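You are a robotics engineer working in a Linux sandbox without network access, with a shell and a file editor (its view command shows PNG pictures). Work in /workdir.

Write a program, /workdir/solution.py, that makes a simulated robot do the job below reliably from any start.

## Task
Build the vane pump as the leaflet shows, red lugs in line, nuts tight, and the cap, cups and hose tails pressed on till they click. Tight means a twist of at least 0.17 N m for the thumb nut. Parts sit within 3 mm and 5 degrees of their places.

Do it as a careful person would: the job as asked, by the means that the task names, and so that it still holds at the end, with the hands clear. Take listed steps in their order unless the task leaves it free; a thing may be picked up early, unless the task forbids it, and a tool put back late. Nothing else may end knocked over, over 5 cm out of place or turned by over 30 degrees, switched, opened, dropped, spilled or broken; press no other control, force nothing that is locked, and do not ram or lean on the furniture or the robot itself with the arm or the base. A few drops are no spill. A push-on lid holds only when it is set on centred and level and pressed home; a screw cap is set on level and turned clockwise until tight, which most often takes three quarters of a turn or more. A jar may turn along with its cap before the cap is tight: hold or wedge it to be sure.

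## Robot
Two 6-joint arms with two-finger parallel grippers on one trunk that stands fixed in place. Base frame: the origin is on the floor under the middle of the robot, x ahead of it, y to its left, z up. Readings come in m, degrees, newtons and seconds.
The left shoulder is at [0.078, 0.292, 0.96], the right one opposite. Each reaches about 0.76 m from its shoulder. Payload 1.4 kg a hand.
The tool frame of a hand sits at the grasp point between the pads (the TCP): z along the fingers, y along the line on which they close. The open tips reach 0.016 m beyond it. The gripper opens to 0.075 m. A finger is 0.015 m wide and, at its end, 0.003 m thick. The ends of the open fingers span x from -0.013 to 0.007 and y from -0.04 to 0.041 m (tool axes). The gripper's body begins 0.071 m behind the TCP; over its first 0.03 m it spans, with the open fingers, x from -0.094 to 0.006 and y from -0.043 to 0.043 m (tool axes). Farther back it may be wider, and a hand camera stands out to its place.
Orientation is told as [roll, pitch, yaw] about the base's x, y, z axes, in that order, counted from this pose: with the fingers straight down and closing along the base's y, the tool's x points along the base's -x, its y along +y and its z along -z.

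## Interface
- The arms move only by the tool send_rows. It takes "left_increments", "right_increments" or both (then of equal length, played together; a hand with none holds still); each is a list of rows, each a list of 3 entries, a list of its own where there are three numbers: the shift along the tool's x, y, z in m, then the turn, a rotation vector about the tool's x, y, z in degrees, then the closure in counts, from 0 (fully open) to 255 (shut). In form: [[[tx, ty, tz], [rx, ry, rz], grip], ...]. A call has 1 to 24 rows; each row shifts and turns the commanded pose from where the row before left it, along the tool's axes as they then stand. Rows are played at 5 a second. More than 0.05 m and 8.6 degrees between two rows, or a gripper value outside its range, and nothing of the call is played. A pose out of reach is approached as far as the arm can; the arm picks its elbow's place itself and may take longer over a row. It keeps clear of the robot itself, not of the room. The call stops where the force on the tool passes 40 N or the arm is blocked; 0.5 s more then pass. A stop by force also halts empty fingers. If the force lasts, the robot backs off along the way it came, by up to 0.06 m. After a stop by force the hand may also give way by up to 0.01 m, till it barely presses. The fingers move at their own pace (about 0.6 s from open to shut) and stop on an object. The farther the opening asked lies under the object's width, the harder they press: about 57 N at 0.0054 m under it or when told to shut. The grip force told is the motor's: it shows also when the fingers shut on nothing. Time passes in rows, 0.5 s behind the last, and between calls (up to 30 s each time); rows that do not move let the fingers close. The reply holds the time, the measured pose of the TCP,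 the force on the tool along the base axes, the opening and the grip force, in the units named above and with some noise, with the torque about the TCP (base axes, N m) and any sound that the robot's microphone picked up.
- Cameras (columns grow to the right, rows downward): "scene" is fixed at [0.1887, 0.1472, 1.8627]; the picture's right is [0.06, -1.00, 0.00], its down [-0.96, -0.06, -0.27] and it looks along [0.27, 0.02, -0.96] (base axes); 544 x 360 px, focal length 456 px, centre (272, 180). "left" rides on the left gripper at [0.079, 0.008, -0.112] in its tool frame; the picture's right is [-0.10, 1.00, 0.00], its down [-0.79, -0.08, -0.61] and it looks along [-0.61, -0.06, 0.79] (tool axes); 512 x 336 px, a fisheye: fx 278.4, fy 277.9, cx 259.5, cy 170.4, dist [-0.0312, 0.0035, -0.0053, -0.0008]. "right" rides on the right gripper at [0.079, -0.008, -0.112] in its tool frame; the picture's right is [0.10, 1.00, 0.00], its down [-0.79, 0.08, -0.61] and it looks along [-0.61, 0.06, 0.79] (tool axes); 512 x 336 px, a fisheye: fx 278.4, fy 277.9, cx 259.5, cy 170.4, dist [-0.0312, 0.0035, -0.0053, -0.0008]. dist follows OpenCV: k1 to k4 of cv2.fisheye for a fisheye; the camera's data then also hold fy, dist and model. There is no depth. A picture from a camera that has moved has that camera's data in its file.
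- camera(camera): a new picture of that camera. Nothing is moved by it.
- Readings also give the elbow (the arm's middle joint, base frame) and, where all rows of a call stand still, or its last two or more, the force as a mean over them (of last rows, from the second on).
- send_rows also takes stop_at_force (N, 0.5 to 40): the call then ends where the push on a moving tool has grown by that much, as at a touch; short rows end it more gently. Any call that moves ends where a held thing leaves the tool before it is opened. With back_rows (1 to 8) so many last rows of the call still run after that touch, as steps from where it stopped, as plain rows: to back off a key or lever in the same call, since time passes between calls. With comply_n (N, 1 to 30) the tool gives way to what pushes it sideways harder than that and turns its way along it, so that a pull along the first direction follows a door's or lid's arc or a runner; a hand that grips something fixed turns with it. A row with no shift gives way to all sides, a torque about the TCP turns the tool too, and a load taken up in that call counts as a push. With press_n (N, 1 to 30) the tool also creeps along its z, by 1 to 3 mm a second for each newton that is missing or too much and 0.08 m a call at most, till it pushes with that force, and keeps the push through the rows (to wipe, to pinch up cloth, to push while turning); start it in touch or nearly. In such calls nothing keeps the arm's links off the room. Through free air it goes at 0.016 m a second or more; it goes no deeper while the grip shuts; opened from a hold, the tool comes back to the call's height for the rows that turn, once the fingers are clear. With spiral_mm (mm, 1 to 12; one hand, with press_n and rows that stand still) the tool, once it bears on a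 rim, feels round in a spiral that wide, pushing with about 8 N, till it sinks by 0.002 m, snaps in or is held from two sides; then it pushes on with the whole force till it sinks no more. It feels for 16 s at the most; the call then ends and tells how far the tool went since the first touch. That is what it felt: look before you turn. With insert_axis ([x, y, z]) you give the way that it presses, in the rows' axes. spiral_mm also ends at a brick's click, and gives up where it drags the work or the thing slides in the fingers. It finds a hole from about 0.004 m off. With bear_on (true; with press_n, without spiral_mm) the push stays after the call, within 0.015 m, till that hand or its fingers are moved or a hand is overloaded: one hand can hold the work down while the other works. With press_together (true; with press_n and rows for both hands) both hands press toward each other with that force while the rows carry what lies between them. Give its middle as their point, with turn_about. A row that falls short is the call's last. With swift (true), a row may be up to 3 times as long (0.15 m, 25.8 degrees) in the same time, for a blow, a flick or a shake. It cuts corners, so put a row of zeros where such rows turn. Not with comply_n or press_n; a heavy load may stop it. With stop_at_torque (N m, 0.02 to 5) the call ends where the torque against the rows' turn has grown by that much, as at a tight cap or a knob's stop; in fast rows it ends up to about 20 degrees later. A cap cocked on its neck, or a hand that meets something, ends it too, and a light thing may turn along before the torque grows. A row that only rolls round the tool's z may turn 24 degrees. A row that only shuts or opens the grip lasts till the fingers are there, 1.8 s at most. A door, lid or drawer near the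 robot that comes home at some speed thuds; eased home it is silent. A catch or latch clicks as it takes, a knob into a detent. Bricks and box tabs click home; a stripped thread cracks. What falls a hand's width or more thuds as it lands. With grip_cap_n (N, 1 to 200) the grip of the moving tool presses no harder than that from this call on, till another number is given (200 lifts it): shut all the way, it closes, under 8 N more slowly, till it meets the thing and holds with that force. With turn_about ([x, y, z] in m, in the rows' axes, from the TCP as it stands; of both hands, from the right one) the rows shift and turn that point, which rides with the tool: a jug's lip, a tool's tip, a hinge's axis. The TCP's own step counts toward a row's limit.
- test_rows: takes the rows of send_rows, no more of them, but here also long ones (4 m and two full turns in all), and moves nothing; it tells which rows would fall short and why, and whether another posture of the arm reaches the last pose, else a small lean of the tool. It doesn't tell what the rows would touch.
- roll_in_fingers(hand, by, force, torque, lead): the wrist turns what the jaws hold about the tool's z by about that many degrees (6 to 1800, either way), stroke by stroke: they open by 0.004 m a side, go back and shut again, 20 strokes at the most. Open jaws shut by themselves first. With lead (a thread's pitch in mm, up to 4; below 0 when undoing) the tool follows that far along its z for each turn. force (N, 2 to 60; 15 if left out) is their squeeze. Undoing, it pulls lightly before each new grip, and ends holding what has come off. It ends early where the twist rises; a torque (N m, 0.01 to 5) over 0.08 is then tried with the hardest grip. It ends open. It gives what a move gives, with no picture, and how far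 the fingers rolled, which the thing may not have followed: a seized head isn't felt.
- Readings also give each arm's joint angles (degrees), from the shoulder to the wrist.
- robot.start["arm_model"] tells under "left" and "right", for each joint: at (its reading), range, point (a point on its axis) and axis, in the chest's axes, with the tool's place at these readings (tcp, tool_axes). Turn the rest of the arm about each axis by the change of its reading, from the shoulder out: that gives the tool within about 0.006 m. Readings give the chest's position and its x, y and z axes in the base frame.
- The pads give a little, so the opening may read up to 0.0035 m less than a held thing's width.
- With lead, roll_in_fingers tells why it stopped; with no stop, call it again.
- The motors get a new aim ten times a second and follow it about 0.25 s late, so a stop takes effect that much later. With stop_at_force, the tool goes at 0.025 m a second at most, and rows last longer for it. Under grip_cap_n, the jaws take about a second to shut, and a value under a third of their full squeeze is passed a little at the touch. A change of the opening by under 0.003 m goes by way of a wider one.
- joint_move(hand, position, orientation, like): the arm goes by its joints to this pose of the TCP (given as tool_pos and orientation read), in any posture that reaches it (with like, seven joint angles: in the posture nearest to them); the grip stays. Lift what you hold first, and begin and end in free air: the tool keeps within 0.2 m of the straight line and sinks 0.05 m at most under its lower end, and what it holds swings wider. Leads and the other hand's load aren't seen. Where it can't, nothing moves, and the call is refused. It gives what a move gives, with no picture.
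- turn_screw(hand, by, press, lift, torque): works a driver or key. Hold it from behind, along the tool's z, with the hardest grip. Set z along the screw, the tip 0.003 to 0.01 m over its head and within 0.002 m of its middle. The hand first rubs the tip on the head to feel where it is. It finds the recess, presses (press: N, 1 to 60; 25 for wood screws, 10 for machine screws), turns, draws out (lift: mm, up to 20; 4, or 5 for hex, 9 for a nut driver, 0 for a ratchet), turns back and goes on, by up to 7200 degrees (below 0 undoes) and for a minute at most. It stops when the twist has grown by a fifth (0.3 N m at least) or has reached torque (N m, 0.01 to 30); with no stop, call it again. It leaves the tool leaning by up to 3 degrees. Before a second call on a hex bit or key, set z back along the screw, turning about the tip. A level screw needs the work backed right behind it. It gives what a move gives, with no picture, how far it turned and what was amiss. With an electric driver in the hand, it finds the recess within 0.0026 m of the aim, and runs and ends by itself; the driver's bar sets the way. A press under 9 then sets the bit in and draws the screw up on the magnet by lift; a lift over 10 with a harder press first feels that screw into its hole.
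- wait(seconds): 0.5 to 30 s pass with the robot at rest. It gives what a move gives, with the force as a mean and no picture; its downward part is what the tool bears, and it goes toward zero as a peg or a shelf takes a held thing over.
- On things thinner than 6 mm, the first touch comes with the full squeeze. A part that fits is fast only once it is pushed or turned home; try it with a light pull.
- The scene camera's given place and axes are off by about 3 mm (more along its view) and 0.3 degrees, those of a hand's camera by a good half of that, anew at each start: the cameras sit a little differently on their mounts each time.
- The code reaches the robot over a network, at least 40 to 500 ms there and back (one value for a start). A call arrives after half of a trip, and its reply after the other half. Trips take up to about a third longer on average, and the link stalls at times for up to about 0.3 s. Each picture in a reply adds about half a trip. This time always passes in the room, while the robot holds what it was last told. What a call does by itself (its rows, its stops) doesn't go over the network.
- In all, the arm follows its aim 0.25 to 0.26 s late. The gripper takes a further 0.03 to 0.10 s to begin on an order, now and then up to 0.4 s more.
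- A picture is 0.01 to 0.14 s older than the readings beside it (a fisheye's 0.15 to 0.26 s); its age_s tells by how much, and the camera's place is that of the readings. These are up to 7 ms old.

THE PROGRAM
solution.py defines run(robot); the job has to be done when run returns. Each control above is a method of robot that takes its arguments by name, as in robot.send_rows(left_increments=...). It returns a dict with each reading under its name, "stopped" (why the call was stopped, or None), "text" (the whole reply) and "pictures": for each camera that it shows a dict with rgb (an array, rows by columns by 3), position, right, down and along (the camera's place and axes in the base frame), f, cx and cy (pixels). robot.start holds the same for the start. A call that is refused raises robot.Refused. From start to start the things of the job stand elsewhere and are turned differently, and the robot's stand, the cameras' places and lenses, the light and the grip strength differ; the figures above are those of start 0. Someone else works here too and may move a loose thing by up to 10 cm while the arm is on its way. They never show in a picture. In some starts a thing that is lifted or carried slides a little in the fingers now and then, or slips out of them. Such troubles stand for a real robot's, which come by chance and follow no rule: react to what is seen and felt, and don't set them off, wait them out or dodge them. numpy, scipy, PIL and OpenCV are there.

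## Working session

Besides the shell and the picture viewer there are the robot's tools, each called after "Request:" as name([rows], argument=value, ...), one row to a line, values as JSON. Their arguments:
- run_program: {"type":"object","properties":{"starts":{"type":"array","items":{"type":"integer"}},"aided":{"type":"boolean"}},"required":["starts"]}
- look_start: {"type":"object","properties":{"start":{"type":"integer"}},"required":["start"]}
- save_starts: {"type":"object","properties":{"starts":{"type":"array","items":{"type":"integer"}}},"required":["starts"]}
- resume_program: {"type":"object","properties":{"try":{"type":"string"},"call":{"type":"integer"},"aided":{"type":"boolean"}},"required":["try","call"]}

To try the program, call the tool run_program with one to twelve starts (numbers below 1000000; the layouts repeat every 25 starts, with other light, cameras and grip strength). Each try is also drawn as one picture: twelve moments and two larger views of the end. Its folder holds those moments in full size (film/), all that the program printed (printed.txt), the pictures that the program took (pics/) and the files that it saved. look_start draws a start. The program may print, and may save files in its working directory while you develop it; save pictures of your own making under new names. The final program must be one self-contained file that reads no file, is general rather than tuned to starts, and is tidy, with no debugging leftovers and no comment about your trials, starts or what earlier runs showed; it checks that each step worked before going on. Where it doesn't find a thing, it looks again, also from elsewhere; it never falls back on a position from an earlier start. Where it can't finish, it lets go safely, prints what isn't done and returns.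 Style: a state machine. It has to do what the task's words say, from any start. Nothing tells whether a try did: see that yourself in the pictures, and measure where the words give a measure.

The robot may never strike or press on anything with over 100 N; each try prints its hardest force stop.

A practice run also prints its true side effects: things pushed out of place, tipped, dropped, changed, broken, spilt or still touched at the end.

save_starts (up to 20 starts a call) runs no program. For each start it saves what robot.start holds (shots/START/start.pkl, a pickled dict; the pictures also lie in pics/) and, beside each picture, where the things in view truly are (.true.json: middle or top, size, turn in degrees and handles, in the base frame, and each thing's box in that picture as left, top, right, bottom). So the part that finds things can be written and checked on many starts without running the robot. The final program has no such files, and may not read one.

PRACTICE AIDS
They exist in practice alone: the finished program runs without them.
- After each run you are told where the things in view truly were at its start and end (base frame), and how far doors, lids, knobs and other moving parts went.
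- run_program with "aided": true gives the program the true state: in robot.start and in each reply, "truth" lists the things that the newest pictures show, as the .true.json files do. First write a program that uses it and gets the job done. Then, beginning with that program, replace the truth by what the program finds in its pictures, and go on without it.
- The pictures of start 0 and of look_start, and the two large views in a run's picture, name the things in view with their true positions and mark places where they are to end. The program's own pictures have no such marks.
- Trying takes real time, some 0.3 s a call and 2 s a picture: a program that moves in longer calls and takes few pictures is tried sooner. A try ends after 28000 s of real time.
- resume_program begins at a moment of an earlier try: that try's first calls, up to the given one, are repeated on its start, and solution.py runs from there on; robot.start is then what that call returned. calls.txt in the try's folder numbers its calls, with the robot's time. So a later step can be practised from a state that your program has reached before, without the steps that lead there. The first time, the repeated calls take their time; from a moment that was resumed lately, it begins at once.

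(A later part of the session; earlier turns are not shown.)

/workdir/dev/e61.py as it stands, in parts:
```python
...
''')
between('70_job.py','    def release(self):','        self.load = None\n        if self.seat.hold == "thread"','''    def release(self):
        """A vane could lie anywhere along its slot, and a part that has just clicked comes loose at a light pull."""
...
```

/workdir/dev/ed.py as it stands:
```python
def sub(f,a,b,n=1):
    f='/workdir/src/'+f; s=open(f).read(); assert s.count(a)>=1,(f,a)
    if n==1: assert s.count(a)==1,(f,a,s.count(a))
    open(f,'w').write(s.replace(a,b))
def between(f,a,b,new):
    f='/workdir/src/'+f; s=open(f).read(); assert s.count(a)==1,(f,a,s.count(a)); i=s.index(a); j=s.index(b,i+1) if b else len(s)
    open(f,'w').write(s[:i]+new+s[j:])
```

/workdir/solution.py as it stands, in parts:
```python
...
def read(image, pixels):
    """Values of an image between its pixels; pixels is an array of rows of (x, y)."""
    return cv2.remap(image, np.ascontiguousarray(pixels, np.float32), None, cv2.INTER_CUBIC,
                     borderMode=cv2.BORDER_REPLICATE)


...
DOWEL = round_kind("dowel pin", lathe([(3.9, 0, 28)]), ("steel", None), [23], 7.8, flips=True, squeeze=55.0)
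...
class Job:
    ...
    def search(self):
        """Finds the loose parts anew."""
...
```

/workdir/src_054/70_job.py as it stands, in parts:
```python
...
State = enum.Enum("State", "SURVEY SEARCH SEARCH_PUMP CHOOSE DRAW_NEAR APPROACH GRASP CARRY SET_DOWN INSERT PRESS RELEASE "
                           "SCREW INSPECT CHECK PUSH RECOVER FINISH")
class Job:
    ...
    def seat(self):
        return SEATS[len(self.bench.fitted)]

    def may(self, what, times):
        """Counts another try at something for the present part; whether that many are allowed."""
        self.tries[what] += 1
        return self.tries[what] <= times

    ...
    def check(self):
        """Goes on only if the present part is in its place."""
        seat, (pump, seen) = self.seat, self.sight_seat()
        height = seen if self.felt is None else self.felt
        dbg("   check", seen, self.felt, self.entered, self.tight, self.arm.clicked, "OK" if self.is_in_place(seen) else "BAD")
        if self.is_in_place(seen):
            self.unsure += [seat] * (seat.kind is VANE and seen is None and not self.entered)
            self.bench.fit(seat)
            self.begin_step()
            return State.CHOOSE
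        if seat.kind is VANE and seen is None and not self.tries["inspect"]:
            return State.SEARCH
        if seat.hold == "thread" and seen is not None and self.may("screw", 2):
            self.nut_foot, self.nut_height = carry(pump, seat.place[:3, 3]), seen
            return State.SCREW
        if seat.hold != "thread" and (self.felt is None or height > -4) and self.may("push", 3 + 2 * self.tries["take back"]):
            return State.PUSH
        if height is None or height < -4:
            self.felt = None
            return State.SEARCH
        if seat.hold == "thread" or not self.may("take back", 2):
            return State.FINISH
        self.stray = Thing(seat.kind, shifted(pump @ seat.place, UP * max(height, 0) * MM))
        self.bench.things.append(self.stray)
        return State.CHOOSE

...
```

```bash
cd /workdir/dev; python - <<'E'
from ed import *
sub('70_job.py','''        if seat.hold == "thread" and seen is not None and self.may("screw", 2):
''','''        if seat.kind is DOWEL and seen is None and self.may("look again", 1):
            return State.INSPECT
        if seat.hold == "thread" and seen is not None and self.may("screw", 2):
''')
E
cd /workdir; python dev/build.py final; sed -n 1,460p solution.py
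```

```text
2593 lines
"""Builds the vane pump of the leaflet with two arms, guided by the hand cameras."""
import collections
import copy
import enum
import functools
import itertools
import math
import re

import cv2
import numpy as np
from scipy.spatial.transform import Rotation

MM = 0.001
TABLE = 0.74
UP = np.array([0.0, 0.0, 1.0])


# ---------------------------------------------------------------- poses

def turn(axis, degrees):
    """Rotation matrix about a named axis."""
    c, s = math.cos(math.radians(degrees)), math.sin(math.radians(degrees))
    i, j = {"x": (1, 2), "y": (2, 0), "z": (0, 1)}[axis]
    R = np.eye(3)
    R[i, i], R[i, j], R[j, i], R[j, j] = c, -s, s, c
    return R


def from_rotvec(radians):
    return cv2.Rodrigues(np.asarray(radians, float))[0]


def to_rotvec(R):
    sine = np.array([R[2, 1] - R[1, 2], R[0, 2] - R[2, 0], R[1, 0] - R[0, 1]]) / 2
    size, cosine = math.hypot(*sine), (R[0, 0] + R[1, 1] + R[2, 2] - 1) / 2
    if cosine < -0.9:
        return Rotation.from_matrix(R).as_rotvec()
    return sine * math.atan2(size, cosine) / max(size, 1e-15)


def pose(position=(0, 0, 0), R=None):
    T = np.eye(4)
    T[:3, 3] = position
    if R is not None:
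        T[:3, :3] = R
    return T


def inverse(T):
    return pose(-T[:3, :3].T @ T[:3, 3], T[:3, :3].T)


def carry(T, points):
    return np.asarray(points, float) @ T[:3, :3].T + T[:3, 3]


def shifted(T, step):
    """One or many poses, moved by a step."""
    moved = np.array(T, float)
    moved[..., :3, 3] += step
    return moved


def turned_about(T, R, point):
    return pose(point + R @ (T[:3, 3] - point), R @ T[:3, :3])


def unit(v):
    return v / np.maximum(np.linalg.norm(v, axis=-1, keepdims=True), 1e-12)


def wrap(degrees, period=360.0):
    return (degrees + period / 2) % period - period / 2


def heading(v):
    return math.degrees(math.atan2(v[1], v[0]))


def flat(degrees):
    """Level unit vector with this heading."""
    return turn("z", degrees)[:, 0]


def on_table(T):
    return pose([*T[:2, 3], TABLE], turn("z", heading(T[:, 0])))


def angle_between(a, b):
    return math.degrees(math.acos(np.clip(unit(a) @ unit(b), -1, 1)))


def swing(a, b):
    """Smallest rotation that takes direction a to direction b."""
    return from_rotvec(unit(np.cross(a, b)) * math.radians(angle_between(a, b)))


# ---------------------------------------------------------------- shapes

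class Shape:
    """Upright cylinders and prisms, given in mm, with sample points along their edges."""

    def __init__(self, spacing=2.0):
        self.spacing = spacing
        self.rounds, self.prisms, self.edges = [], [], []

    def circle(self, x, y, r, z, weight=1.0, dark=0):
        """dark: 1 where the inside is the darker side, -1 where the outside is."""
        count = max(10, int(2 * math.pi * round(r) / self.spacing))
        a = np.arange(count) * 2 * math.pi / count
        out = np.stack([np.cos(a), np.sin(a), 0 * a], 1)
        self.edges.append(((out * r + [x, y, z]) * MM, np.cross(UP, out), -out * dark, np.full(count, weight)))
        return self

    def line(self, a, b, weight=1.0, dark=(0, 0, 0)):
        a, b = np.array(a, float), np.array(b, float)
        count = max(2, int(np.linalg.norm(b - a) / self.spacing + 0.01))
        t = (np.arange(count)[:, None] + 0.5) / count
        self.edges.append(((a + t * (b - a)) * MM, np.tile(unit(b - a), (count, 1)),
                           np.tile(np.array(dark, float), (count, 1)), np.full(count, weight)))
        return self

    def outline(self, corners, z, weight=1.0, dark=0):
        """corners run anticlockwise."""
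        for a, b in zip(corners, corners[1:] + corners[:1]):
            inward = unit(np.array([a[1] - b[1], b[0] - a[0], 0.0]))
            self.line((*a, z), (*b, z), weight, inward * dark)
        return self

    def cylinder(self, x, y, r, z0, z1, top=1.0, side=1.0, foot=1.0, bore=None):
        """top, side and foot weigh its edges; bore is (x, y, r) of a hole that one can see through."""
        self.rounds.append((x * MM, y * MM, r * MM, z0 * MM, z1 * MM, side, bore and [v * MM for v in bore]))
        for z, weight in ((z1, top), (z0, foot)):
            if weight:
                self.circle(x, y, r, z, weight)
        return self

    def prism(self, corners, z0, z1, top=1.0, side=1.0, foot=1.0):
        self.prisms.append((np.array(corners, float) * MM, z0 * MM, z1 * MM))
        for z, weight in ((z1, top), (z0, foot)):
            if weight:
                self.outline(corners, z, weight)
        for corner in corners if side else ():
            self.line((*corner, z0), (*corner, z1), side)
        return self

    def add(self, other, T):
        """Joins another shape that stands upright at T."""
        def moved(*plan):
            return carry(T, [*plan, 0])[:2]

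        z, R = T[2, 3], T[:3, :3]
        self.rounds += [(*moved(x, y), r, z0 + z, z1 + z, side, bore and [*moved(*bore[:2]), bore[2]])
                        for x, y, r, z0, z1, side, bore in other.rounds]
        self.prisms += [(np.array([moved(*c) for c in corners]), z0 + z, z1 + z) for corners, z0, z1 in other.prisms]
        self.edges += [(carry(T, points), runs @ R.T, dark @ R.T, weights) for points, runs, dark, weights in other.edges]
        return self

    def samples(self, eye):
        """Edge points, their directions, darker sides and weights, with the outlines seen from eye."""
        edges = list(self.edges)
        for x, y, r, z0, z1, weight, _ in self.rounds:
            if not weight:
                continue
            distance = math.hypot(eye[0] - x, eye[1] - y)
            count = max(1, int((z1 - z0) / (self.spacing * MM) + 0.01))
            z = z0 + (np.arange(count) + 0.5) / count * (z1 - z0)
            for sign in (-1, 1):
                a = math.atan2(eye[1] - y, eye[0] - x) + sign * math.acos(min(1.0, r / max(distance, 1e-9)))
                points = np.stack([0 * z + x + r * math.cos(a), 0 * z + y + r * math.sin(a), z], 1)
                edges.append((points, np.tile(UP, (count, 1)), np.zeros((count, 3)), np.full(count, weight)))
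        return [np.concatenate(column) for column in zip(*edges)]

    def pieces(self):
        """Corner points of convex pieces that make up the solids."""
        rim = np.array([flat(a)[:2] for a in range(0, 361, 15)])
        plans = list(self.prisms)
        for x, y, r, z0, z1, _, bore in self.rounds:
            outer = rim * r + [x, y]
            if bore:
                inner = rim * bore[2] + bore[:2]
                plans += [(np.r_[outer[k:k + 2], inner[k:k + 2]], z0, z1) for k in range(len(rim) - 1)]
            else:
                plans.append((outer, z0, z1))
        for corners, z0, z1 in plans:
            yield np.c_[np.tile(corners, (2, 1)), np.repeat([z0, z1], len(corners))]

    def spans(self, start, step, grow):
        """For each solid, the range of t in which start + t * step is inside it."""
        step = np.where(np.abs(step) < 1e-9, 1e-9, step)

        def between(z0, z1):
            a, b = (z0 - grow - start[:, 2]) / step[:, 2], (z1 + grow - start[:, 2]) / step[:, 2]
            return np.minimum(a, b), np.maximum(a, b)

        def within(x, y, r):
            ox, oy = start[:, 0] - x, start[:, 1] - y
            a = step[:, 0] ** 2 + step[:, 1] ** 2
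            b = (ox * step[:, 0] + oy * step[:, 1]) / a
            square = b * b - (ox * ox + oy * oy - r * r) / a
            root = np.where(square > 0, np.sqrt(np.abs(square)), -1e6)
            return -b - root, -b + root

        for x, y, r, z0, z1, _, bore in self.rounds:
            (a, b), (c, d) = between(z0, z1), within(x, y, r + grow)
            enter, leave = np.maximum(a, c), np.minimum(b, d)
            if bore:
                c, d = within(bore[0], bore[1], bore[2] - grow)
                yield enter, np.minimum(leave, c)
                yield np.maximum(enter, d), leave
            else:
                yield enter, leave
        for corners, z0, z1 in self.prisms:
            enter, leave = between(z0, z1)
            for a, b in zip(corners, np.roll(corners, -1, 0)):
                out = unit(np.array([b[1] - a[1], a[0] - b[0]]))
                rate = step[:, :2] @ out
                t = (grow - (start[:, :2] - a) @ out) / np.where(np.abs(rate) < 1e-12, 1e-12, rate)
                enter = np.where(rate < 0, np.maximum(enter, t), enter)
                leave = np.where(rate < 0, leave, np.minimum(leave, t))
            yield enter, leave

    def upper_side(self, T):
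        """Some points well inside the outline on what faces up when the shape lies at T, in its own frame."""
        corners = carry(T, np.concatenate(list(self.pieces())))
        axes = [np.arange(a, b, MM) for a, b in zip(corners.min(0), corners.max(0))]
        start = carry(inverse(T), np.stack(np.meshgrid(axes[0], axes[1], [corners[:, 2].max()]), -1).reshape(-1, 3))
        down = np.tile(-T[2, :3], (len(start), 1))
        depth = np.min([np.where(a < b, a, np.inf) for a, b in self.spans(start, down, -1.2 * MM)], 0)
        hit = np.random.default_rng(0).permutation(np.flatnonzero(np.isfinite(depth)))[:80]
        return start[hit] + down[hit] * (depth[hit, None] - 1.2 * MM)

    def hides(self, points, eye, grow=-0.1 * MM, skip=0.0):
        """Which points lie behind this shape as seen from eye, leaving out the first skip metres."""
        step = eye - points
        first = skip / np.linalg.norm(step, axis=1)
        hidden = np.zeros(len(points), bool)
        for enter, leave in self.spans(points, step, grow):
            hidden |= np.maximum(enter, first) < np.minimum(leave, 1)
        return hidden


def rectangle(x0, x1, y0, y1):
    return [(x0, y0), (x1, y0), (x1, y1), (x0, y1)]


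# ---------------------------------------------------------------- pictures

class Picture:
    """A camera's picture; eye is the camera's pose (right, down, along) as best known."""

    def __init__(self, data):
        self.rgb = np.ascontiguousarray(data["rgb"])
        self.size = self.rgb.shape[:2]
        self.focal = np.array([data["f"], data.get("fy", data["f"])])
        self.centre = np.array([data["cx"], data["cy"]]) - 0.5
        self.dist = np.asarray(data["dist"], float) if data.get("model") == "fisheye" else None
        axes = np.stack([data["right"], data["down"], data["along"]], 1)
        self.eye = pose(data["position"], Rotation.from_matrix(axes).as_matrix())
        lit = cv2.morphologyEx((self.rgb.max(2) > 2).astype(np.uint8), cv2.MORPH_CLOSE, np.ones((9, 9)))
        self.free = cv2.erode(lit, np.ones((7, 7)), borderValue=0) > 0
        self.wood = np.zeros(3, np.float32)

    def tones(self):
        smooth = cv2.GaussianBlur(self.rgb.astype(np.float32), (0, 0), 0.6)
        return smooth @ np.float32([[0.3, 1, -1], [0.5, 0, 2], [0.2, -1, -1]])

    def hues_of(self, rgb):
        """How much bluer, greener and brighter than the bench's wood these colours are, as logarithms."""
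        return np.log(np.asarray(rgb, np.float32) + 8) @ np.float32([[-1, -0.5, 0], [0, 1, 1], [1, -0.5, 0]]) - self.wood

    def bent(self, angle):
        return angle * (1 + sum(k * angle ** (2 * i + 2) for i, k in enumerate(self.dist)))

    def pixels(self, local):
        """Pixels of points given in the camera's axes."""
        if self.dist is None:
            return self.centre + self.focal * local[..., :2] / np.maximum(local[..., 2:], 1e-6)
        r = np.maximum(np.hypot(local[..., 0], local[..., 1]), 1e-12)
        angle = np.arctan2(r, local[..., 2])
        radius = self.bent(np.minimum(angle, 1.3)) + np.maximum(angle - 1.3, 0)
        return self.centre + self.focal * local[..., :2] * (radius / r)[..., None]

    def project(self, points):
        return self.pixels(carry(inverse(self.eye), points))

    def rays(self, pixels):
        """Directions of sight through these pixels, in the base frame."""
        xy = (np.asarray(pixels, float) - self.centre) / self.focal
        r = np.maximum(np.linalg.norm(xy, axis=-1, keepdims=True), 1e-9)
        angle = np.arctan(r) if self.dist is None else r.copy()
        for _ in range(0 if self.dist is None else 8):
            angle += r - self.bent(angle)
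        return np.concatenate([xy / r * np.sin(angle), np.cos(angle)], -1) @ self.eye[:3, :3].T

    def on_level(self, pixels, z):
        rays = self.rays(pixels)
        return self.eye[:3, 3] + rays * (z - self.eye[2, 3]) / np.minimum(rays[..., 2:], -1e-3)

    def shows(self, pixels):
        x, y = np.round(pixels[..., 0]).astype(int), np.round(pixels[..., 1]).astype(int)
        inside = (x >= 0) & (y >= 0) & (x < self.size[1]) & (y < self.size[0])
        return inside & self.free[np.clip(y, 0, self.size[0] - 1), np.clip(x, 0, self.size[1] - 1)]

    def hide(self, points, margin):
        """Leaves the convex outline of these points out of all measuring."""
        hull = cv2.convexHull(np.clip(np.round(self.project(points)), -2000, 2000).astype(np.int32))
        mask = cv2.fillConvexPoly(np.zeros(self.size, np.uint8), hull, 1)
        cv2.polylines(mask, [hull], True, 1, 2 * margin + 1)
        self.free = self.free & (mask == 0)

    def without_edges(self, shape, T):
        """The same picture with the edges of a known shape left out of all measuring."""
        points, runs = visible_edges(self, shape, T)[:2]
        ends = np.stack([self.project(carry(T, points + runs * step * MM)) for step in (-1.2, 1.2)], 1)
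        other = copy.copy(self)
        other.free = self.free & (cv2.polylines(np.zeros(self.size, np.uint8), np.round(ends).astype(np.int32), False, 1, 2) == 0)
        return other

    def edges(self, corner, size):
        """How clearly an edge runs through each pixel of a window, for eight directions of its normal."""
        pixels = np.stack(np.meshgrid(*(c + np.arange(n) for c, n in zip(corner, size))), -1)
        field, shown = edge_field(read(self.tones, pixels), 0.04), self.shows(pixels)
        return [np.where(shown, np.clip(field @ np.float32([math.cos(a), math.sin(a)]), 0, 1) ** 3, np.float32(0.15))
                for a in np.arange(8) * math.pi / 4]


def edge_field(tones, faint):
    """Each pixel's edge as a vector of length up to one, at twice the angle of its normal."""
    gx, gy = (cv2.Sobel(tones, -1, *d) / 8 / (tones[..., :1] + 30) for d in ((1, 0), (0, 1)))
    xx, xy, yy = (gx * gx).sum(2), (gx * gy).sum(2), (gy * gy).sum(2)
    return np.stack([xx - yy, 2 * xy], -1) / (xx + yy + faint ** 2)[..., None]


def read(image, pixels):
    """Values of an image between its pixels; pixels is an array of rows of (x, y)."""
    return cv2.remap(image, np.ascontiguousarray(pixels, np.float32), None, cv2.INTER_CUBIC,
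                     borderMode=cv2.BORDER_REPLICATE)


# ---------------------------------------------------------------- fitting shapes to edges

def edge_offsets(picture, pixels, normals, dark, reach):
    """Colour steps across each edge point: their offsets in pixels and their strengths."""
    s = np.arange(-reach - 1, reach + 1.01, 0.5)
    along = normals[:, ::-1] * [-1, 1]
    line = pixels[:, None] + s[:, None] * normals[:, None]
    tones = sum(read(picture.tones, line + k * along[:, None]) for k in (-1, 0, 1)) / 3
    slope = tones[:, 2:] - tones[:, :-2]
    strength = np.where(slope[..., 0] * dark[:, None] > 0, 0, np.linalg.norm(slope, axis=2))
    a, b, c = strength[:, :-2], strength[:, 1:-1], strength[:, 2:]
    peak = (b >= a) & (b > c)
    offsets = s[2:-2] + np.where(peak, 0.25 * (a - c) / np.minimum(a - 2 * b + c, -1e-9), 0)
    return offsets, np.where(peak, b / (tones[:, 2:-2, 0] + 30), 0)


def visible_edges(picture, shape, T, blockers=()):
    """The shape's edge points that nothing hides, in its own frame."""
    eye = carry(inverse(T), picture.eye[:3, 3])
    points, runs, dark, weights = shape.samples(eye)
    keep = ~shape.hides(points, eye) & ~shape.hides(points, eye, 0.8 * MM, 8 * MM)
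    for other, place in blockers:
        into = inverse(place)
        keep &= ~other.hides(carry(into @ T, points), carry(into, picture.eye[:3, 3]), 1.2 * MM)
    return points[keep], runs[keep], dark[keep], weights[keep]


def edge_pixels(picture, T, points, runs, dark):
    pixels = picture.project(carry(T, points))
    normals = unit(picture.project(carry(T, points + runs * 1e-4)) - pixels)[:, ::-1] * [1, -1]
    return pixels, normals, np.sign(((picture.project(carry(T, points + dark * 1e-4)) - pixels) * normals).sum(1))


def eighths(normals):
    return np.round(np.arctan2(normals[:, 1], normals[:, 0]) * 8 / math.pi).astype(int) % 8


def best_shifts(picture, shape, T, reach, blockers=(), count=1, blur=1.0):
    """Turns of the shape about the camera that lay its edges best on the picture's: (score, pose)."""
    points, runs, dark, weights = visible_edges(picture, shape, T, blockers)
    pixels, normals, _ = edge_pixels(picture, T, points, runs, dark)
    if len(pixels) < 4:
        return [(0.0, T)]
    places = np.clip(np.round(pixels).astype(int), -reach - 1, np.array(picture.size[::-1]) + reach)
    maps = picture.edges(places.min(0) - reach, np.ptp(places, axis=0) + 2 * reach + 1)
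    score = np.zeros((2 * reach + 1,) * 2, np.float32)
    for (x, y), k, weight in zip(places - places.min(0), eighths(normals), weights):
        score += weight * maps[k][y:y + 2 * reach + 1, x:x + 2 * reach + 1]
    score = cv2.GaussianBlur(score, (0, 0), blur) / max(weights.sum(), 1)
    peaks = np.argwhere(score >= cv2.dilate(score, np.ones((5, 5))))
    peaks = peaks[np.argsort(-score[tuple(peaks.T)])][:count]
    middle = pixels.mean(0)
    return [(float(score[y, x]), turned_about(T, swing(picture.rays(middle), picture.rays(
        middle + [x - reach, y - reach])), picture.eye[:3, 3])) for y, x in peaks]


def spread(turns, slides, axes=np.eye(3)):
    """Covariance of a pose from its deviations in degrees about and mm along these axes."""
    root = np.kron(np.eye(2), axes) * np.r_[turns, slides]
    return root @ root.T + 1e-8 * np.eye(6)


def twisted(T, twist, pivot):
    return shifted(turned_about(T, from_rotvec(np.radians(twist[:3])), pivot), twist[3:] * MM)


def twist_between(A, B, pivot):
    """The turn (degrees) about the pivot and the shift (mm) that take pose A to pose B."""
    D = B @ inverse(A)
    return np.r_[np.degrees(to_rotvec(D[:3, :3])), (carry(D, pivot) - pivot) / MM]


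class Fit:
    """A shape's pose, fitted to a picture's edges, given an expected pose and its spread about a pivot."""

    def __init__(self, picture, shape, expected, covariance, pivot=None, start=None, blockers=(), reach=4):
        self.pivot = expected[:3, 3] if pivot is None else pivot
        self.pose = expected if start is None else start
        self.support = self.seen = self.surprise = 0.0
        prior = self.prior = self.information = np.linalg.inv(covariance)
        widths = [w for w in (8, 6, 4, 3) if w <= reach] + [2, 2, 1.5, 1.5]
        for step, width in enumerate(widths):
            if step % 3 == 0:
                points, runs, dark, weights = visible_edges(picture, shape, self.pose, blockers)
            if len(points) < 4:
                return
            pixels, normals, darker = edge_pixels(picture, self.pose, points, runs, dark)
            offsets, strength = edge_offsets(picture, pixels, normals, darker, math.ceil(width))
            pick = (np.sqrt(np.minimum(strength, 0.2)) * np.exp(-(offsets / width) ** 2)).argmax(1)[:, None]
            offsets, strength = (np.take_along_axis(v, pick, 1)[:, 0] for v in (offsets, strength))
            shown = weights * picture.shows(pixels)
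            clear = np.clip((strength - 0.015) / 0.06, 0, 1)
            rates = np.stack([((picture.project(carry(twisted(self.pose, d, self.pivot), points)) - pixels)
                               * normals).sum(1) for d in np.eye(6) * 0.01], 1) / 0.01
            away = twist_between(expected, self.pose, self.pivot)
            change = np.zeros(6)
            for _ in range(3):
                left = offsets - rates @ change
                trust = shown * clear / (1 + (left / (0.3 * width)) ** 2) / 0.8
                self.information = prior + rates.T @ (rates * trust[:, None])
                change = np.linalg.solve(self.information, rates.T @ (trust * offsets) - prior @ away)
            self.pose = twisted(self.pose, change, self.pivot)
            self.seen = float(shown.sum())
            self.support = float((shown * clear * np.exp(-(left / 0.9) ** 2)).sum() / max(self.seen, 1))
            self.surprise = math.sqrt((away + change) @ prior @ (away + change))

    @property
    def doubt(self):
        """Covariance of the fitted pose about the pivot, allowing for errors that neighbouring edge points share."""
        return np.linalg.inv(self.prior + (self.information - self.prior) / 4)


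# ---------------------------------------------------------------- the arm's geometry

SIGN = {"left": 1, "right": -1}
UPPER_ARM, FOREARM, WRIST, ELBOW_BEND = 0.264, 0.2523, 0.0738, 13.75
WRIST_TO_TCP = np.array([0.044, 0.0, 0.1665])
FINGERS_DOWN = np.diag([-1.0, 1.0, -1.0])
```

```bash
cd /workdir; sed -n 460,850p solution.py
```

```text
FINGERS_DOWN = np.diag([-1.0, 1.0, -1.0])
LOWEST = np.array([-140.0, -80.0, 25.0, -86.0, 5.0, -115.0])
HIGHEST = np.array([140.0, 112.0, 168.0, 86.0, 175.0, 115.0])
COMMANDABLE = np.array([[-146.0, -86.0, 23.0, -87.5, 3.0, -117.5], [170.0, 116.0, 173.0, 87.5, 177.0, 117.5]])
STIFFNESS = np.array([80.0, 80.0, 80.0, 10.0, 10.0, 10.0])
STRETCHED = 42.0
CRUISE = TABLE + 0.18
TALLEST_PART = 45


def arm_axis(side):
    return np.array([0.06, 0.3 * SIGN[side], 0.96])


def tool_pose(side, q):
    """The TCP's pose for six joint angles."""
    s = SIGN[side]
    slopes = np.radians([q[1], q[1] + q[2] - ELBOW_BEND, q[1] + q[2] + q[3]])
    links = np.array([UPPER_ARM, FOREARM, WRIST])
    swivel = turn("z", -s * q[0])
    R = swivel @ turn("y", sum(q[1:4]) - 180) @ turn("x", s * (q[4] - 90)) @ turn("z", s * q[5]) @ FINGERS_DOWN
    wrist = swivel @ [0.02 + links @ np.sin(slopes), 0, links @ np.cos(slopes)]
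    return pose(arm_axis(side) + wrist + R @ WRIST_TO_TCP, R)


def joint_angles(side, T, least_bend=LOWEST[2] - 3):
    """Joint angles for one or many poses; where the elbow would be bent less than this, the hand falls short."""
    s = SIGN[side]
    wrist = T[..., :3, 3] - T[..., :3, :3] @ WRIST_TO_TCP - arm_axis(side)
    swivel = np.arctan2(wrist[..., 1], wrist[..., 0])
    R, c, n = T[..., :3, :3] @ FINGERS_DOWN, np.cos(swivel)[..., None], np.sin(swivel)[..., None]
    out, across = c * R[..., 0, :] + n * R[..., 1, :], c * R[..., 1, :] - n * R[..., 0, :]
    slope = np.arctan2(out[..., 2], R[..., 2, 2]) + math.pi
    r = np.hypot(wrist[..., 0], wrist[..., 1]) - 0.02 - WRIST * np.sin(slope)
    z = wrist[..., 2] - WRIST * np.cos(slope)
    squares, product = UPPER_ARM ** 2 + FOREARM ** 2, 2 * UPPER_ARM * FOREARM
    r = np.minimum(r, np.sqrt(np.abs(squares + product * math.cos(math.radians(least_bend - ELBOW_BEND)) - z * z)))
    elbow = np.arccos(np.clip((r * r + z * z - squares) / product, -1, 1))
    shoulder = np.arctan2(r, z) - np.arctan2(FOREARM * np.sin(elbow), UPPER_ARM + FOREARM * np.cos(elbow))
    q = np.stack([-s * swivel, shoulder, elbow, slope - shoulder - elbow,
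                  -s * np.arcsin(np.clip(across[..., 2], -1, 1)), s * np.arctan2(across[..., 0], across[..., 1])], -1)
    return np.degrees(q) + [0, 0, ELBOW_BEND, -ELBOW_BEND, 90, 0]


# What makes the tool lie off its reading: the joints' offsets (0-5) and sag (6-8) in degrees, the shift (9-11, mm)
# and tilt (12-13) of the arm's foot, and the errors in mm of the hand's length (14) and of the links (15-18).
USUAL_FLAWS = np.array([0, -0.2, -0.3, 0, 0, 0, 0.6, 0.8, 1.0, 3, 0, -1.5, 0, -0.55, -3, -1.3, -1.3, 0.5, 0])
FLAW_SIZES = np.array([0.7, 0.5, 0.6, 3, 2, 2, 0.2, 0.3, 0.3, 3, 3, 3, 0.3, 0.35, 3, 2.5, 2.5, 2.5, 2.5])
WORKING_POSTURE = np.array([8.0, 9.0, 100.0, 71.0, 90.0, 8.0])


def foot_shift(side, flaws):
    """The readings are zeroed so that the joints' offsets hardly move the tool in a working posture."""
    offsets = flaws[:6] - USUAL_FLAWS[:6]
    return flaws[9:12] * MM + (tool_pose(side, WORKING_POSTURE) - tool_pose(side, WORKING_POSTURE + offsets))[:3, 3]


def flawed_pose(side, q, flaws):
    slopes = np.radians([q[1], q[1] + q[2] - ELBOW_BEND, q[1] + q[2] + q[3]])
    loads = np.cumsum((np.sin(slopes) * [0.8, 0.5, 0.27])[::-1])[::-1]
    T = tool_pose(side, q + flaws[:6] + np.r_[0, flaws[6:9] * loads, 0, 0])
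    links = turn("z", -SIGN[side] * q[0]) @ [flaws[15:18] @ np.sin(slopes), flaws[18], flaws[15:18] @ np.cos(slopes)]
    T = shifted(T, foot_shift(side, flaws) + (links + T[:3, 2] * flaws[14]) * MM)
    return turned_about(T, turn("x", flaws[12]) @ turn("y", flaws[13]), arm_axis(side))


def strain_for(side, q, push):
    """How far the soft joints must be aimed beyond q for the tool to exert this torque and force."""
    T = tool_pose(side, q)
    rates = np.array([twist_between(T, tool_pose(side, q + step), T[:3, 3]) for step in 0.01 * np.eye(6)]) / 0.01
    return np.degrees(rates @ (push * np.repeat([1, math.degrees(MM)], 3)) / STIFFNESS)


def wrist_poses(side, tools, q):
    """For tool poses and their joint angles, the poses of the link that bears the wrist's jutting motor."""
    turns = Rotation.from_euler("ZY", np.c_[-SIGN[side] * q[:, 0], q[:, 1:4].sum(1) - 180], degrees=True)
    poses = tools @ pose(-WRIST_TO_TCP)
    poses[:, :3, :3] = turns.as_matrix()
    return poses


def downward(newtons):
    return np.multiply.outer(newtons, [0, 0, 0, 0, 0, -1.0])


def joint_room(q):
    """Degrees left to the nearest joint limit."""
    return np.minimum(q - LOWEST, HIGHEST - q).min(-1)


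def paced(start, path):
    """The same way in more rows where the elbow is nearly stretched, for the arm shakes if it moves fast there."""
    return [q for a, b in zip([start, *path], path) for q in np.linspace(
        a, b, 2 + int(abs(b[2] - a[2]) / np.interp(min(a[2], b[2]), [28, 48], [1.5, 8])))[1:]]


def hand_axes(yaw, lean):
    """Tool axes with level closing line, the fingers leaning toward the heading yaw."""
    return turn("z", yaw) @ turn("y", -lean) @ FINGERS_DOWN


def grip_for(width):
    return 255 * (1 - width / 75)


def nominal_mount(side):
    angles = [-37.77, 0, 90 + 5.6 * SIGN[side]]
    return pose([0.0788, 0.00782 * SIGN[side], -0.1132], Rotation.from_euler("xyz", angles, degrees=True).as_matrix())


# The finger's corners as the hand camera sees them, in mm: x, distance from the inner face, z.
FINGER_TIP, FINGER_KINK, FINGER_SHOULDER = (7.53, 1.7, 11.27), (7.9, 6.2, -15.4), (8.08, 21.41, -52.13)
FINGER_BACK = (-6.43, 0, 16.38), (-45.76, 0, -42.97)
# The pads end square, this many mm beyond the TCP and to either side of it.
PAD_END, PAD_SIDE = 15.4, 6.5


def finger_points(corners, sign, width):
    return (np.array(corners, float) + [0, width / 2, 0]) * [1, sign, 1]


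def finger_outline(width):
    """Edges of both fingers that stand out against the bench."""
    shape = Shape(2.5)
    for sign in (1, -1):
        tip, kink, shoulder, a, b = finger_points([FINGER_TIP, FINGER_KINK, FINGER_SHOULDER, *FINGER_BACK], sign, width)
        for start, end, inward in ((tip, kink, -sign), (kink, shoulder, -sign), (a, b, sign)):
            shape.line(start + 0.1 * (end - start), start + 0.9 * (end - start), dark=(0, inward, 0))
        shape.line(tip - [0, 0.8 * sign, 0], tip - [0, 0.2 * sign, 0], 2.0, (0, 0, -1))
    return shape


def gripper_outlines(side, width):
    """Convex pieces of the gripper that cover part of its camera's picture, in mm."""
    for sign in (1, -1):
        yield finger_points([FINGER_TIP, FINGER_KINK, (8, 0, 11), (8, 0, -15), FINGER_BACK[0], (-27, 0, -15)], sign, width)
        yield finger_points([FINGER_KINK, FINGER_SHOULDER, (8, 0, -15), (-27, 0, -15), (6, 24, -64), (6, 0, -66),
                             (-62, 0, -66), (-30, 24, -70)], sign, width)
    for y in range(-42, 42, 14):
        yield np.array([(x, y + step, z) for x in (6, -90) for step in (0, 14) for z in (-74.5, -110)])
    for y in (-20, -1, 18):
        yield np.array([(x, (width / 2 - y - step) * SIGN[side], z)
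                        for x in (6, -8) for step in (0, 19) for z in (-64, -76)])


# ---------------------------------------------------------------- one arm

class Interrupted(Exception):
    """A move was stopped by an unexpected touch or by the loss of what the hand held."""


class Arm:
    """Moves one arm by its true poses and takes its pictures."""

    LAG = np.array([0.17, 0.6, 0.38, 0.22, 0.24, 0.2])
    SLIGHT = np.array([0.06, 0.15, 0.15, 0.2, 0.2, 0.3])
    USUAL_SAG = np.array([0, 0, -0.2, 0, 0, 0])

    def __init__(self, robot, side):
        self.robot, self.side = robot, side
        self.errors = USUAL_FLAWS
        self.mount = self.first_mount = nominal_mount(side)
        self.grip, self.wood = 0, np.zeros(3, np.float32)
        self.sag = self.strain = self.USUAL_SAG
        self.weight, self.load_point = 0.0, np.zeros(3)
        self.clicked = self.touched = self.shaken = False
        self.note(robot.start)
        self.aim = self.reading

    def note(self, reply):
        self.reply, self.stopped = reply, reply["stopped"]
        R = Rotation.from_euler("xyz", reply[self.side + "_orientation"], degrees=True).as_matrix()
        self.reading = pose(reply[self.side + "_tool_pos"], R @ FINGERS_DOWN)
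        self.force = np.array(reply.get(self.side + "_mean force", reply[self.side + "_wrist_force"]))
        self.torque = np.array(reply[self.side + "_wrist_torque"])
        self.width = reply[self.side + "_gripper_width"] / MM
        self.squeeze = reply[self.side + "_grasp_force"]
        self.listen(reply)

    def listen(self, reply):
        for sound in re.findall("snap|click|pop", " ".join(re.findall("(?m)^heard.*", reply["text"]))):
            self.clicked = sound != "pop"
        return reply

    def true_pose(self, reading, errors=None):
        q = joint_angles(self.side, reading)
        return flawed_pose(self.side, q, self.errors if errors is None else errors)

    @property
    def pose(self):
        return self.true_pose(self.reading)

    @property
    def joints(self):
        return joint_angles(self.side, self.reading)

    def rough_joints(self, T):
        """About what the joints must read for the tool to lie truly at one or many poses."""
        moved = shifted(T, -foot_shift(self.side, self.errors) - T[..., :3, 2] * self.errors[14] * MM)
        return joint_angles(self.side, moved) - self.errors[:6] - [0, 0.3, 0.6, 0, 0, 0]

    def joints_for(self, T):
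        wanted = q = self.rough_joints(T)
        for _ in range(2):
            q = q + wanted - self.rough_joints(flawed_pose(self.side, q, self.errors))
        return q

    def picture(self):
        if self.shaken:
            self.note(self.robot.wait(seconds=2))
        self.shaken = False
        picture = Picture(self.listen(self.robot.camera(camera=self.side))["pictures"][self.side])
        picture.reading = picture.eye @ inverse(nominal_mount(self.side))
        picture.arm = self
        self.place(picture)
        for piece in gripper_outlines(self.side, self.width):
            picture.hide(carry(picture.tool, piece * MM), 3)
        return picture

    def place(self, picture):
        picture.tool = self.true_pose(picture.reading)
        picture.eye, picture.wood = picture.tool @ self.mount, self.wood

    def find_mount(self, data):
        """Fits the camera's place on the hand to the open fingers in its picture."""
        picture, shape = Picture(data), finger_outline(self.width)
        picture.eye = self.mount
        loose = spread([0.15] * 3, [0.9, 0.9, 2.2], self.mount[:3, :3])
        start = best_shifts(picture, shape, np.eye(4), 8)[0][1]
        fit = Fit(picture, shape, np.eye(4), loose, self.mount[:3, 3], start, reach=8)
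        fit = Fit(picture, shape, np.eye(4), loose, self.mount[:3, 3], fit.pose, reach=4)
        if fit.support > 0.6:
            self.mount = self.first_mount = inverse(fit.pose) @ self.mount
        return fit

    def play(self, aims, grip=None, **options):
        """Sends the commanded pose through these poses; ends early at a stop."""
        self.grip = self.grip if grip is None else int(np.clip(round(grip), 0, 255))
        steps, last = [], self.aim
        for aim in aims:
            twist = twist_between(last, aim, last[:3, 3])
            count = max(1, math.ceil(max(np.linalg.norm(twist[:3]) / 8.4, np.linalg.norm(twist[3:]) / 49)))
            steps += [twisted(last, twist * (k + 1) / count, last[:3, 3]) for k in range(count)]
            last = aim
        for first in range(0, len(steps), 24):
            chain = [self.aim] + steps[first:first + 24]
            moves = [inverse(a) @ b for a, b in zip(chain, chain[1:])]
            rows = [[m[:3, 3].round(7).tolist(), np.degrees(to_rotvec(m[:3, :3])).round(5).tolist(), self.grip]
                    for m in moves]
            self.note(self.robot.send_rows(**{self.side + "_increments": rows}, **options))
            self.aim = chain[-1]
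            if self.stopped or "out of reach" in self.reply["text"]:
                self.anchor(self.aim_for(self.joints, np.zeros(6)))
                return False
        return True

    def anchor(self, aim=None):
        """Sets the commanded pose outright, for it is lost at a stop and creeps while the hand works in touch."""
        self.aim, stopped = self.aim if aim is None else aim, self.stopped
        angles = Rotation.from_matrix(self.aim[:3, :3] @ FINGERS_DOWN).as_euler("xyz", degrees=True)
        try:
            self.note(self.robot.joint_move(hand=self.side, position=self.aim[:3, 3].tolist(), orientation=angles.tolist(),
                                            like=list(self.reply[self.side + "_joint angles"])))
        except self.robot.Refused:
            if aim is not None:
                self.aim = self.reading
        self.stopped = stopped

    def aim_for(self, q, push, lead=0.0):
        """The pose to command for the joints to read q while the tool bears its load and exerts this push."""
        T = tool_pose(self.side, q)
        push = push + np.r_[np.cross(T[:3, :3] @ self.load_point, UP), UP] * self.weight
        self.strain = self.sag + (strain_for(self.side, q, push) if push.any() else 0)
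        return tool_pose(self.side, np.clip(q + lead + self.strain, *COMMANDABLE))

    def reach(self, path, rest=3, grip=None, pushes=None, grip_first=False, **options):
        """Follows joint angles as they shall read, leading each joint by its friction.

        In touch with something, pushes gives the torque and force that the tool shall exert, in all rows or each."""
        held, aims, free = self.joints, [self.aim] * grip_first, pushes is None
        lead = np.clip(joint_angles(self.side, self.aim) - self.strain - held, -self.LAG, self.LAG)
        if free:
            path = paced(held, path)
            bends = np.array([held, *path])[:, 2]
            self.shaken |= bends.min() < STRETCHED - 6 and np.ptp(bends) > 5
        for q, push in zip(path, np.broadcast_to(np.zeros(6) if free else pushes, (len(path), 6))):
            moving = np.abs(q - held) > self.SLIGHT
            lead, held = np.where(moving, np.sign(q - held) * self.LAG, lead), np.where(moving, q, held)
            aims.append(self.aim_for(q, push, lead))
        done = self.play(aims + aims[-1:] * rest, grip, **options)
        self.touched |= not free
        if free and self.stopped:
            raise Interrupted(self.stopped)
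        if done and free and rest >= 2:
            self.sag = np.clip(self.sag + (path[-1] - self.joints) * [0, 0.3, 0.3, 0.3, 0.2, 0], -2, 2)
        return done

    def line(self, T, pace=20.0):
        """Joint angles along the straight way to T, pace mm a row at the most."""
        start = self.pose
        twist = twist_between(start, T, start[:3, 3])
        count = max(1, math.ceil(max(np.linalg.norm(twist[:3]) * 3, np.linalg.norm(twist[3:])) / pace))
        return [self.joints_for(twisted(start, twist * (k + 1) / count, start[:3, 3])) for k in range(count)]

    def move(self, T, pace=20.0, **options):
        return self.reach(self.line(T, pace), **options)

    def miss(self, T):
        """How far the tool lies from T, in mm."""
        return (self.pose - T)[:3, 3] / MM

    def settle(self, T, tolerance, tries=3):
        """Goes straight to T and corrects until the tool lies within so many mm of it."""
        beyond = np.zeros(3)
        for _ in range(tries):
            self.move(shifted(T, beyond), 10, rest=2)
            if "leant on" in self.reply["text"]:
                raise Interrupted("the arm touches something")
            if np.linalg.norm(self.miss(T)) < tolerance:
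                return True
            beyond -= 0.3 * np.clip(self.miss(T), -4, 4) * MM
        return False

    def rise(self, height, **options):
        """Goes up by so many mm, as straight as the joints allow."""
        start, z = self.joints, self.reading[2, 3]
        heights = z + np.linspace(0, height, math.ceil(height / 10) + 1)[1:] * MM
        return self.reach([self.raised(start, h, LOWEST[2]) for h in heights], **options)

    def ease(self, newtons=0):
        """Takes all strain off the joints but for this downward push, so that the tool stays where it is."""
        return self.play([self.aim_for(self.joints, downward(newtons))])

    def open_to(self, width, **options):
        return self.play([self.aim], grip_for(width), **options)

    def raised(self, q, height, least_bend=STRETCHED):
        """The posture with the TCP at least this high, as nearly over its place as the joints allow."""
        T = tool_pose(self.side, q)
        if T[2, 3] >= height:
            return q
        return np.clip(joint_angles(self.side, shifted(T, UP * (height - T[2, 3])), min(q[2], least_bend)), LOWEST, HIGHEST)

    def climb(self, q, height):
        z = tool_pose(self.side, q)[2, 3]
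        return [self.raised(q, h) for h in np.linspace(z, height, math.ceil(max(height - z, 0) / 0.02) + 1)]

    def travel(self, T, relief=None, load=np.zeros((0, 3)), **options):
        """Goes up, across and down to T, high enough for the hand and the points of its load to clear the relief."""
        if self.touched:
            self.touched = False
            self.anchor()
        start, end = self.joints, self.joints_for(T)
        count = math.ceil(max(np.abs(end - start).max() / 6, math.dist(self.pose[:3, 3], T[:3, 3]) / 0.035, 1))
        across, heights = np.linspace(start, end, count + 1), np.full(count + 1, CRUISE)
        if relief:
            way = np.linspace(start, end, 4 * count + 1)
            poses = np.array([flawed_pose(self.side, q, self.errors) for q in way])
            points = np.r_[hand_points(self.side, round(max(self.width, options.get("opening", 0)))), load]
            lowest = (poses[:, 2, :3] @ points.T).min(1) + poses[:, 2, 3]
            depths = np.max([relief.depths(poses, points)[-1], (TABLE - lowest) / MM + TALLEST_PART,
                             relief.depths(wrist_poses(self.side, poses, way), WRIST_MOTOR)[-1] - 8], 0)
            needed = np.pad(poses[:, 2, 3] + (depths + 15) * MM + self.reading[2, 3] - self.pose[2, 3], 4, "edge")
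            needed = np.array([needed[4 * k:4 * k + 9].max() for k in range(count + 1)])
            heights = np.minimum(np.maximum.accumulate(needed), np.maximum.accumulate(needed[::-1])[::-1])
        self.sag = self.sag + (self.USUAL_SAG - self.sag) * min(count / 12, 0.6)
        ascent = self.climb(start, heights[0])[1:]
        if "opening" in options:
            if ascent:
                self.reach(ascent, 0)
            ascent, options["grip"] = [], grip_for(options.pop("opening"))
        path = [self.raised(q, height) for q, height in zip(across[1:-1], heights[1:])]
        return self.reach(ascent + path + self.climb(end, heights[-1])[::-1], **options)

    def park(self, relief=None):
        place = pose([0.27, 0.37 * SIGN[self.side], 1.0], hand_axes(10 * SIGN[self.side], 10))
        if np.linalg.norm(self.miss(place)) > 30:
            self.travel(place, relief, rest=0, opening=0)


# ---------------------------------------------------------------- the pump and its parts, in mm

DECK, HOUSING, BOLT_CIRCLE, SHAFT_X, WING = 17.4, 51.2, 41.5, -3.5, 88.0
PORT_X, POST_X, POST_SEAT, POST_TOP, STUD_TOP, SHAFT_TOP = -37.5, 14.5, 29.5, 52.0, 98.4, 105.4
STUDS = [flat(a)[:2] * BOLT_CIRCLE for a in (0, 120, 240)]
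DOWELS = [flat(a)[:2] * BOLT_CIRCLE for a in (60, -60)]
LUG = rectangle(-55.7, -49.5, -5.8, 5.8)


def at(x, y, z, yaw=0.0):
    return pose(np.array([x, y, z]) * MM, turn("z", yaw))
```

```bash
cd /workdir; cat > dev/lint.py <<'E'
import ast,collections,re,sys
src=open('/workdir/solution.py').read(); tree=ast.parse(src)
loads=collections.Counter(); attrs=collections.Counter()
for n in ast.walk(tree):
    if isinstance(n,ast.Name) and isinstance(n.ctx,ast.Load): loads[n.id]+=1
    if isinstance(n,ast.Attribute) and isinstance(n.ctx,ast.Load): attrs[n.attr]+=1
for n in ast.walk(tree):
    if isinstance(n,(ast.FunctionDef,ast.ClassDef)) and not loads[n.name] and not attrs[n.name] and not n.name.startswith('__') and n.name.upper() not in src: print('unused def',n.name,n.lineno)
    if isinstance(n,ast.Attribute) and isinstance(n.ctx,ast.Store) and not attrs[n.attr]: print('unused attr',n.attr,n.lineno)
    if isinstance(n,ast.Import):
        for a in n.names:
            if not loads[a.asname or a.name]: print('unused import',a.name)
    if isinstance(n,ast.FunctionDef):
        L={m.id for m in ast.walk(n) if isinstance(m,ast.Name) and isinstance(m.ctx,ast.Load)}
        S={m.id for m in ast.walk(n) if isinstance(m,ast.Name) and isinstance(m.ctx,ast.Store)}|{a.arg for a in n.args.args}
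        for s in S-L-{'_','self','cls'}: print('unused local',s,'in',n.name,n.lineno)
for n in tree.body:
    if isinstance(n,ast.Assign):
        for m in ast.walk(n):
            if isinstance(m,ast.Name) and isinstance(m.ctx,ast.Store) and not loads[m.id]: print('unused global',m.id,m.lineno)
for n in ast.walk(tree):
    if isinstance(n,ast.ClassDef):
        for b in n.body:
            if isinstance(b,ast.Assign):
                for m in ast.walk(b):
                    if isinstance(m,ast.Name) and isinstance(m.ctx,ast.Store) and not attrs[m.id] and not loads[m.id]: print('unused class attr',m.id,m.lineno)
print('long lines', collections.Counter(min(len(l)//10*10,150) for l in src.splitlines() if len(l)>120))
for i,l in enumerate(src.splitlines(),1):
    if re.search(r'truth|open\(|pickle|print\(|\btrial|start \d|\brun \d|TODO|debug',l): print(i,l.strip()[:140])
    if '#' in l and not l.strip().startswith('# ---'): print('comment',i,l.strip()[:140])
E
python dev/lint.py
```

```text
unused def on_level 298
long lines Counter({120: 37, 130: 15, 140: 1})
comment 504 # What makes the tool lie off its reading: the joints' offsets (0-5) and sag (6-8) in degrees, the shift (9-11, mm)
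comment 505 # and tilt (12-13) of the arm's foot, and the errors in mm of the hand's length (14) and of the links (15-18).
comment 570 # The finger's corners as the hand camera sees them, in mm: x, distance from the inner face, z.
comment 573 # The pads end square, this many mm beyond the TCP and to either side of it.
comment 916 # Each paint spans two hues (bluer, greener and brighter than the wood), give or take some blueness.
comment 936 # The middle of the pads, where a part is gripped.
2234 print(f"{state.name} was interrupted: {trouble}")
2239 print(label + ", ".join(seat.kind.name for seat in seats))
```

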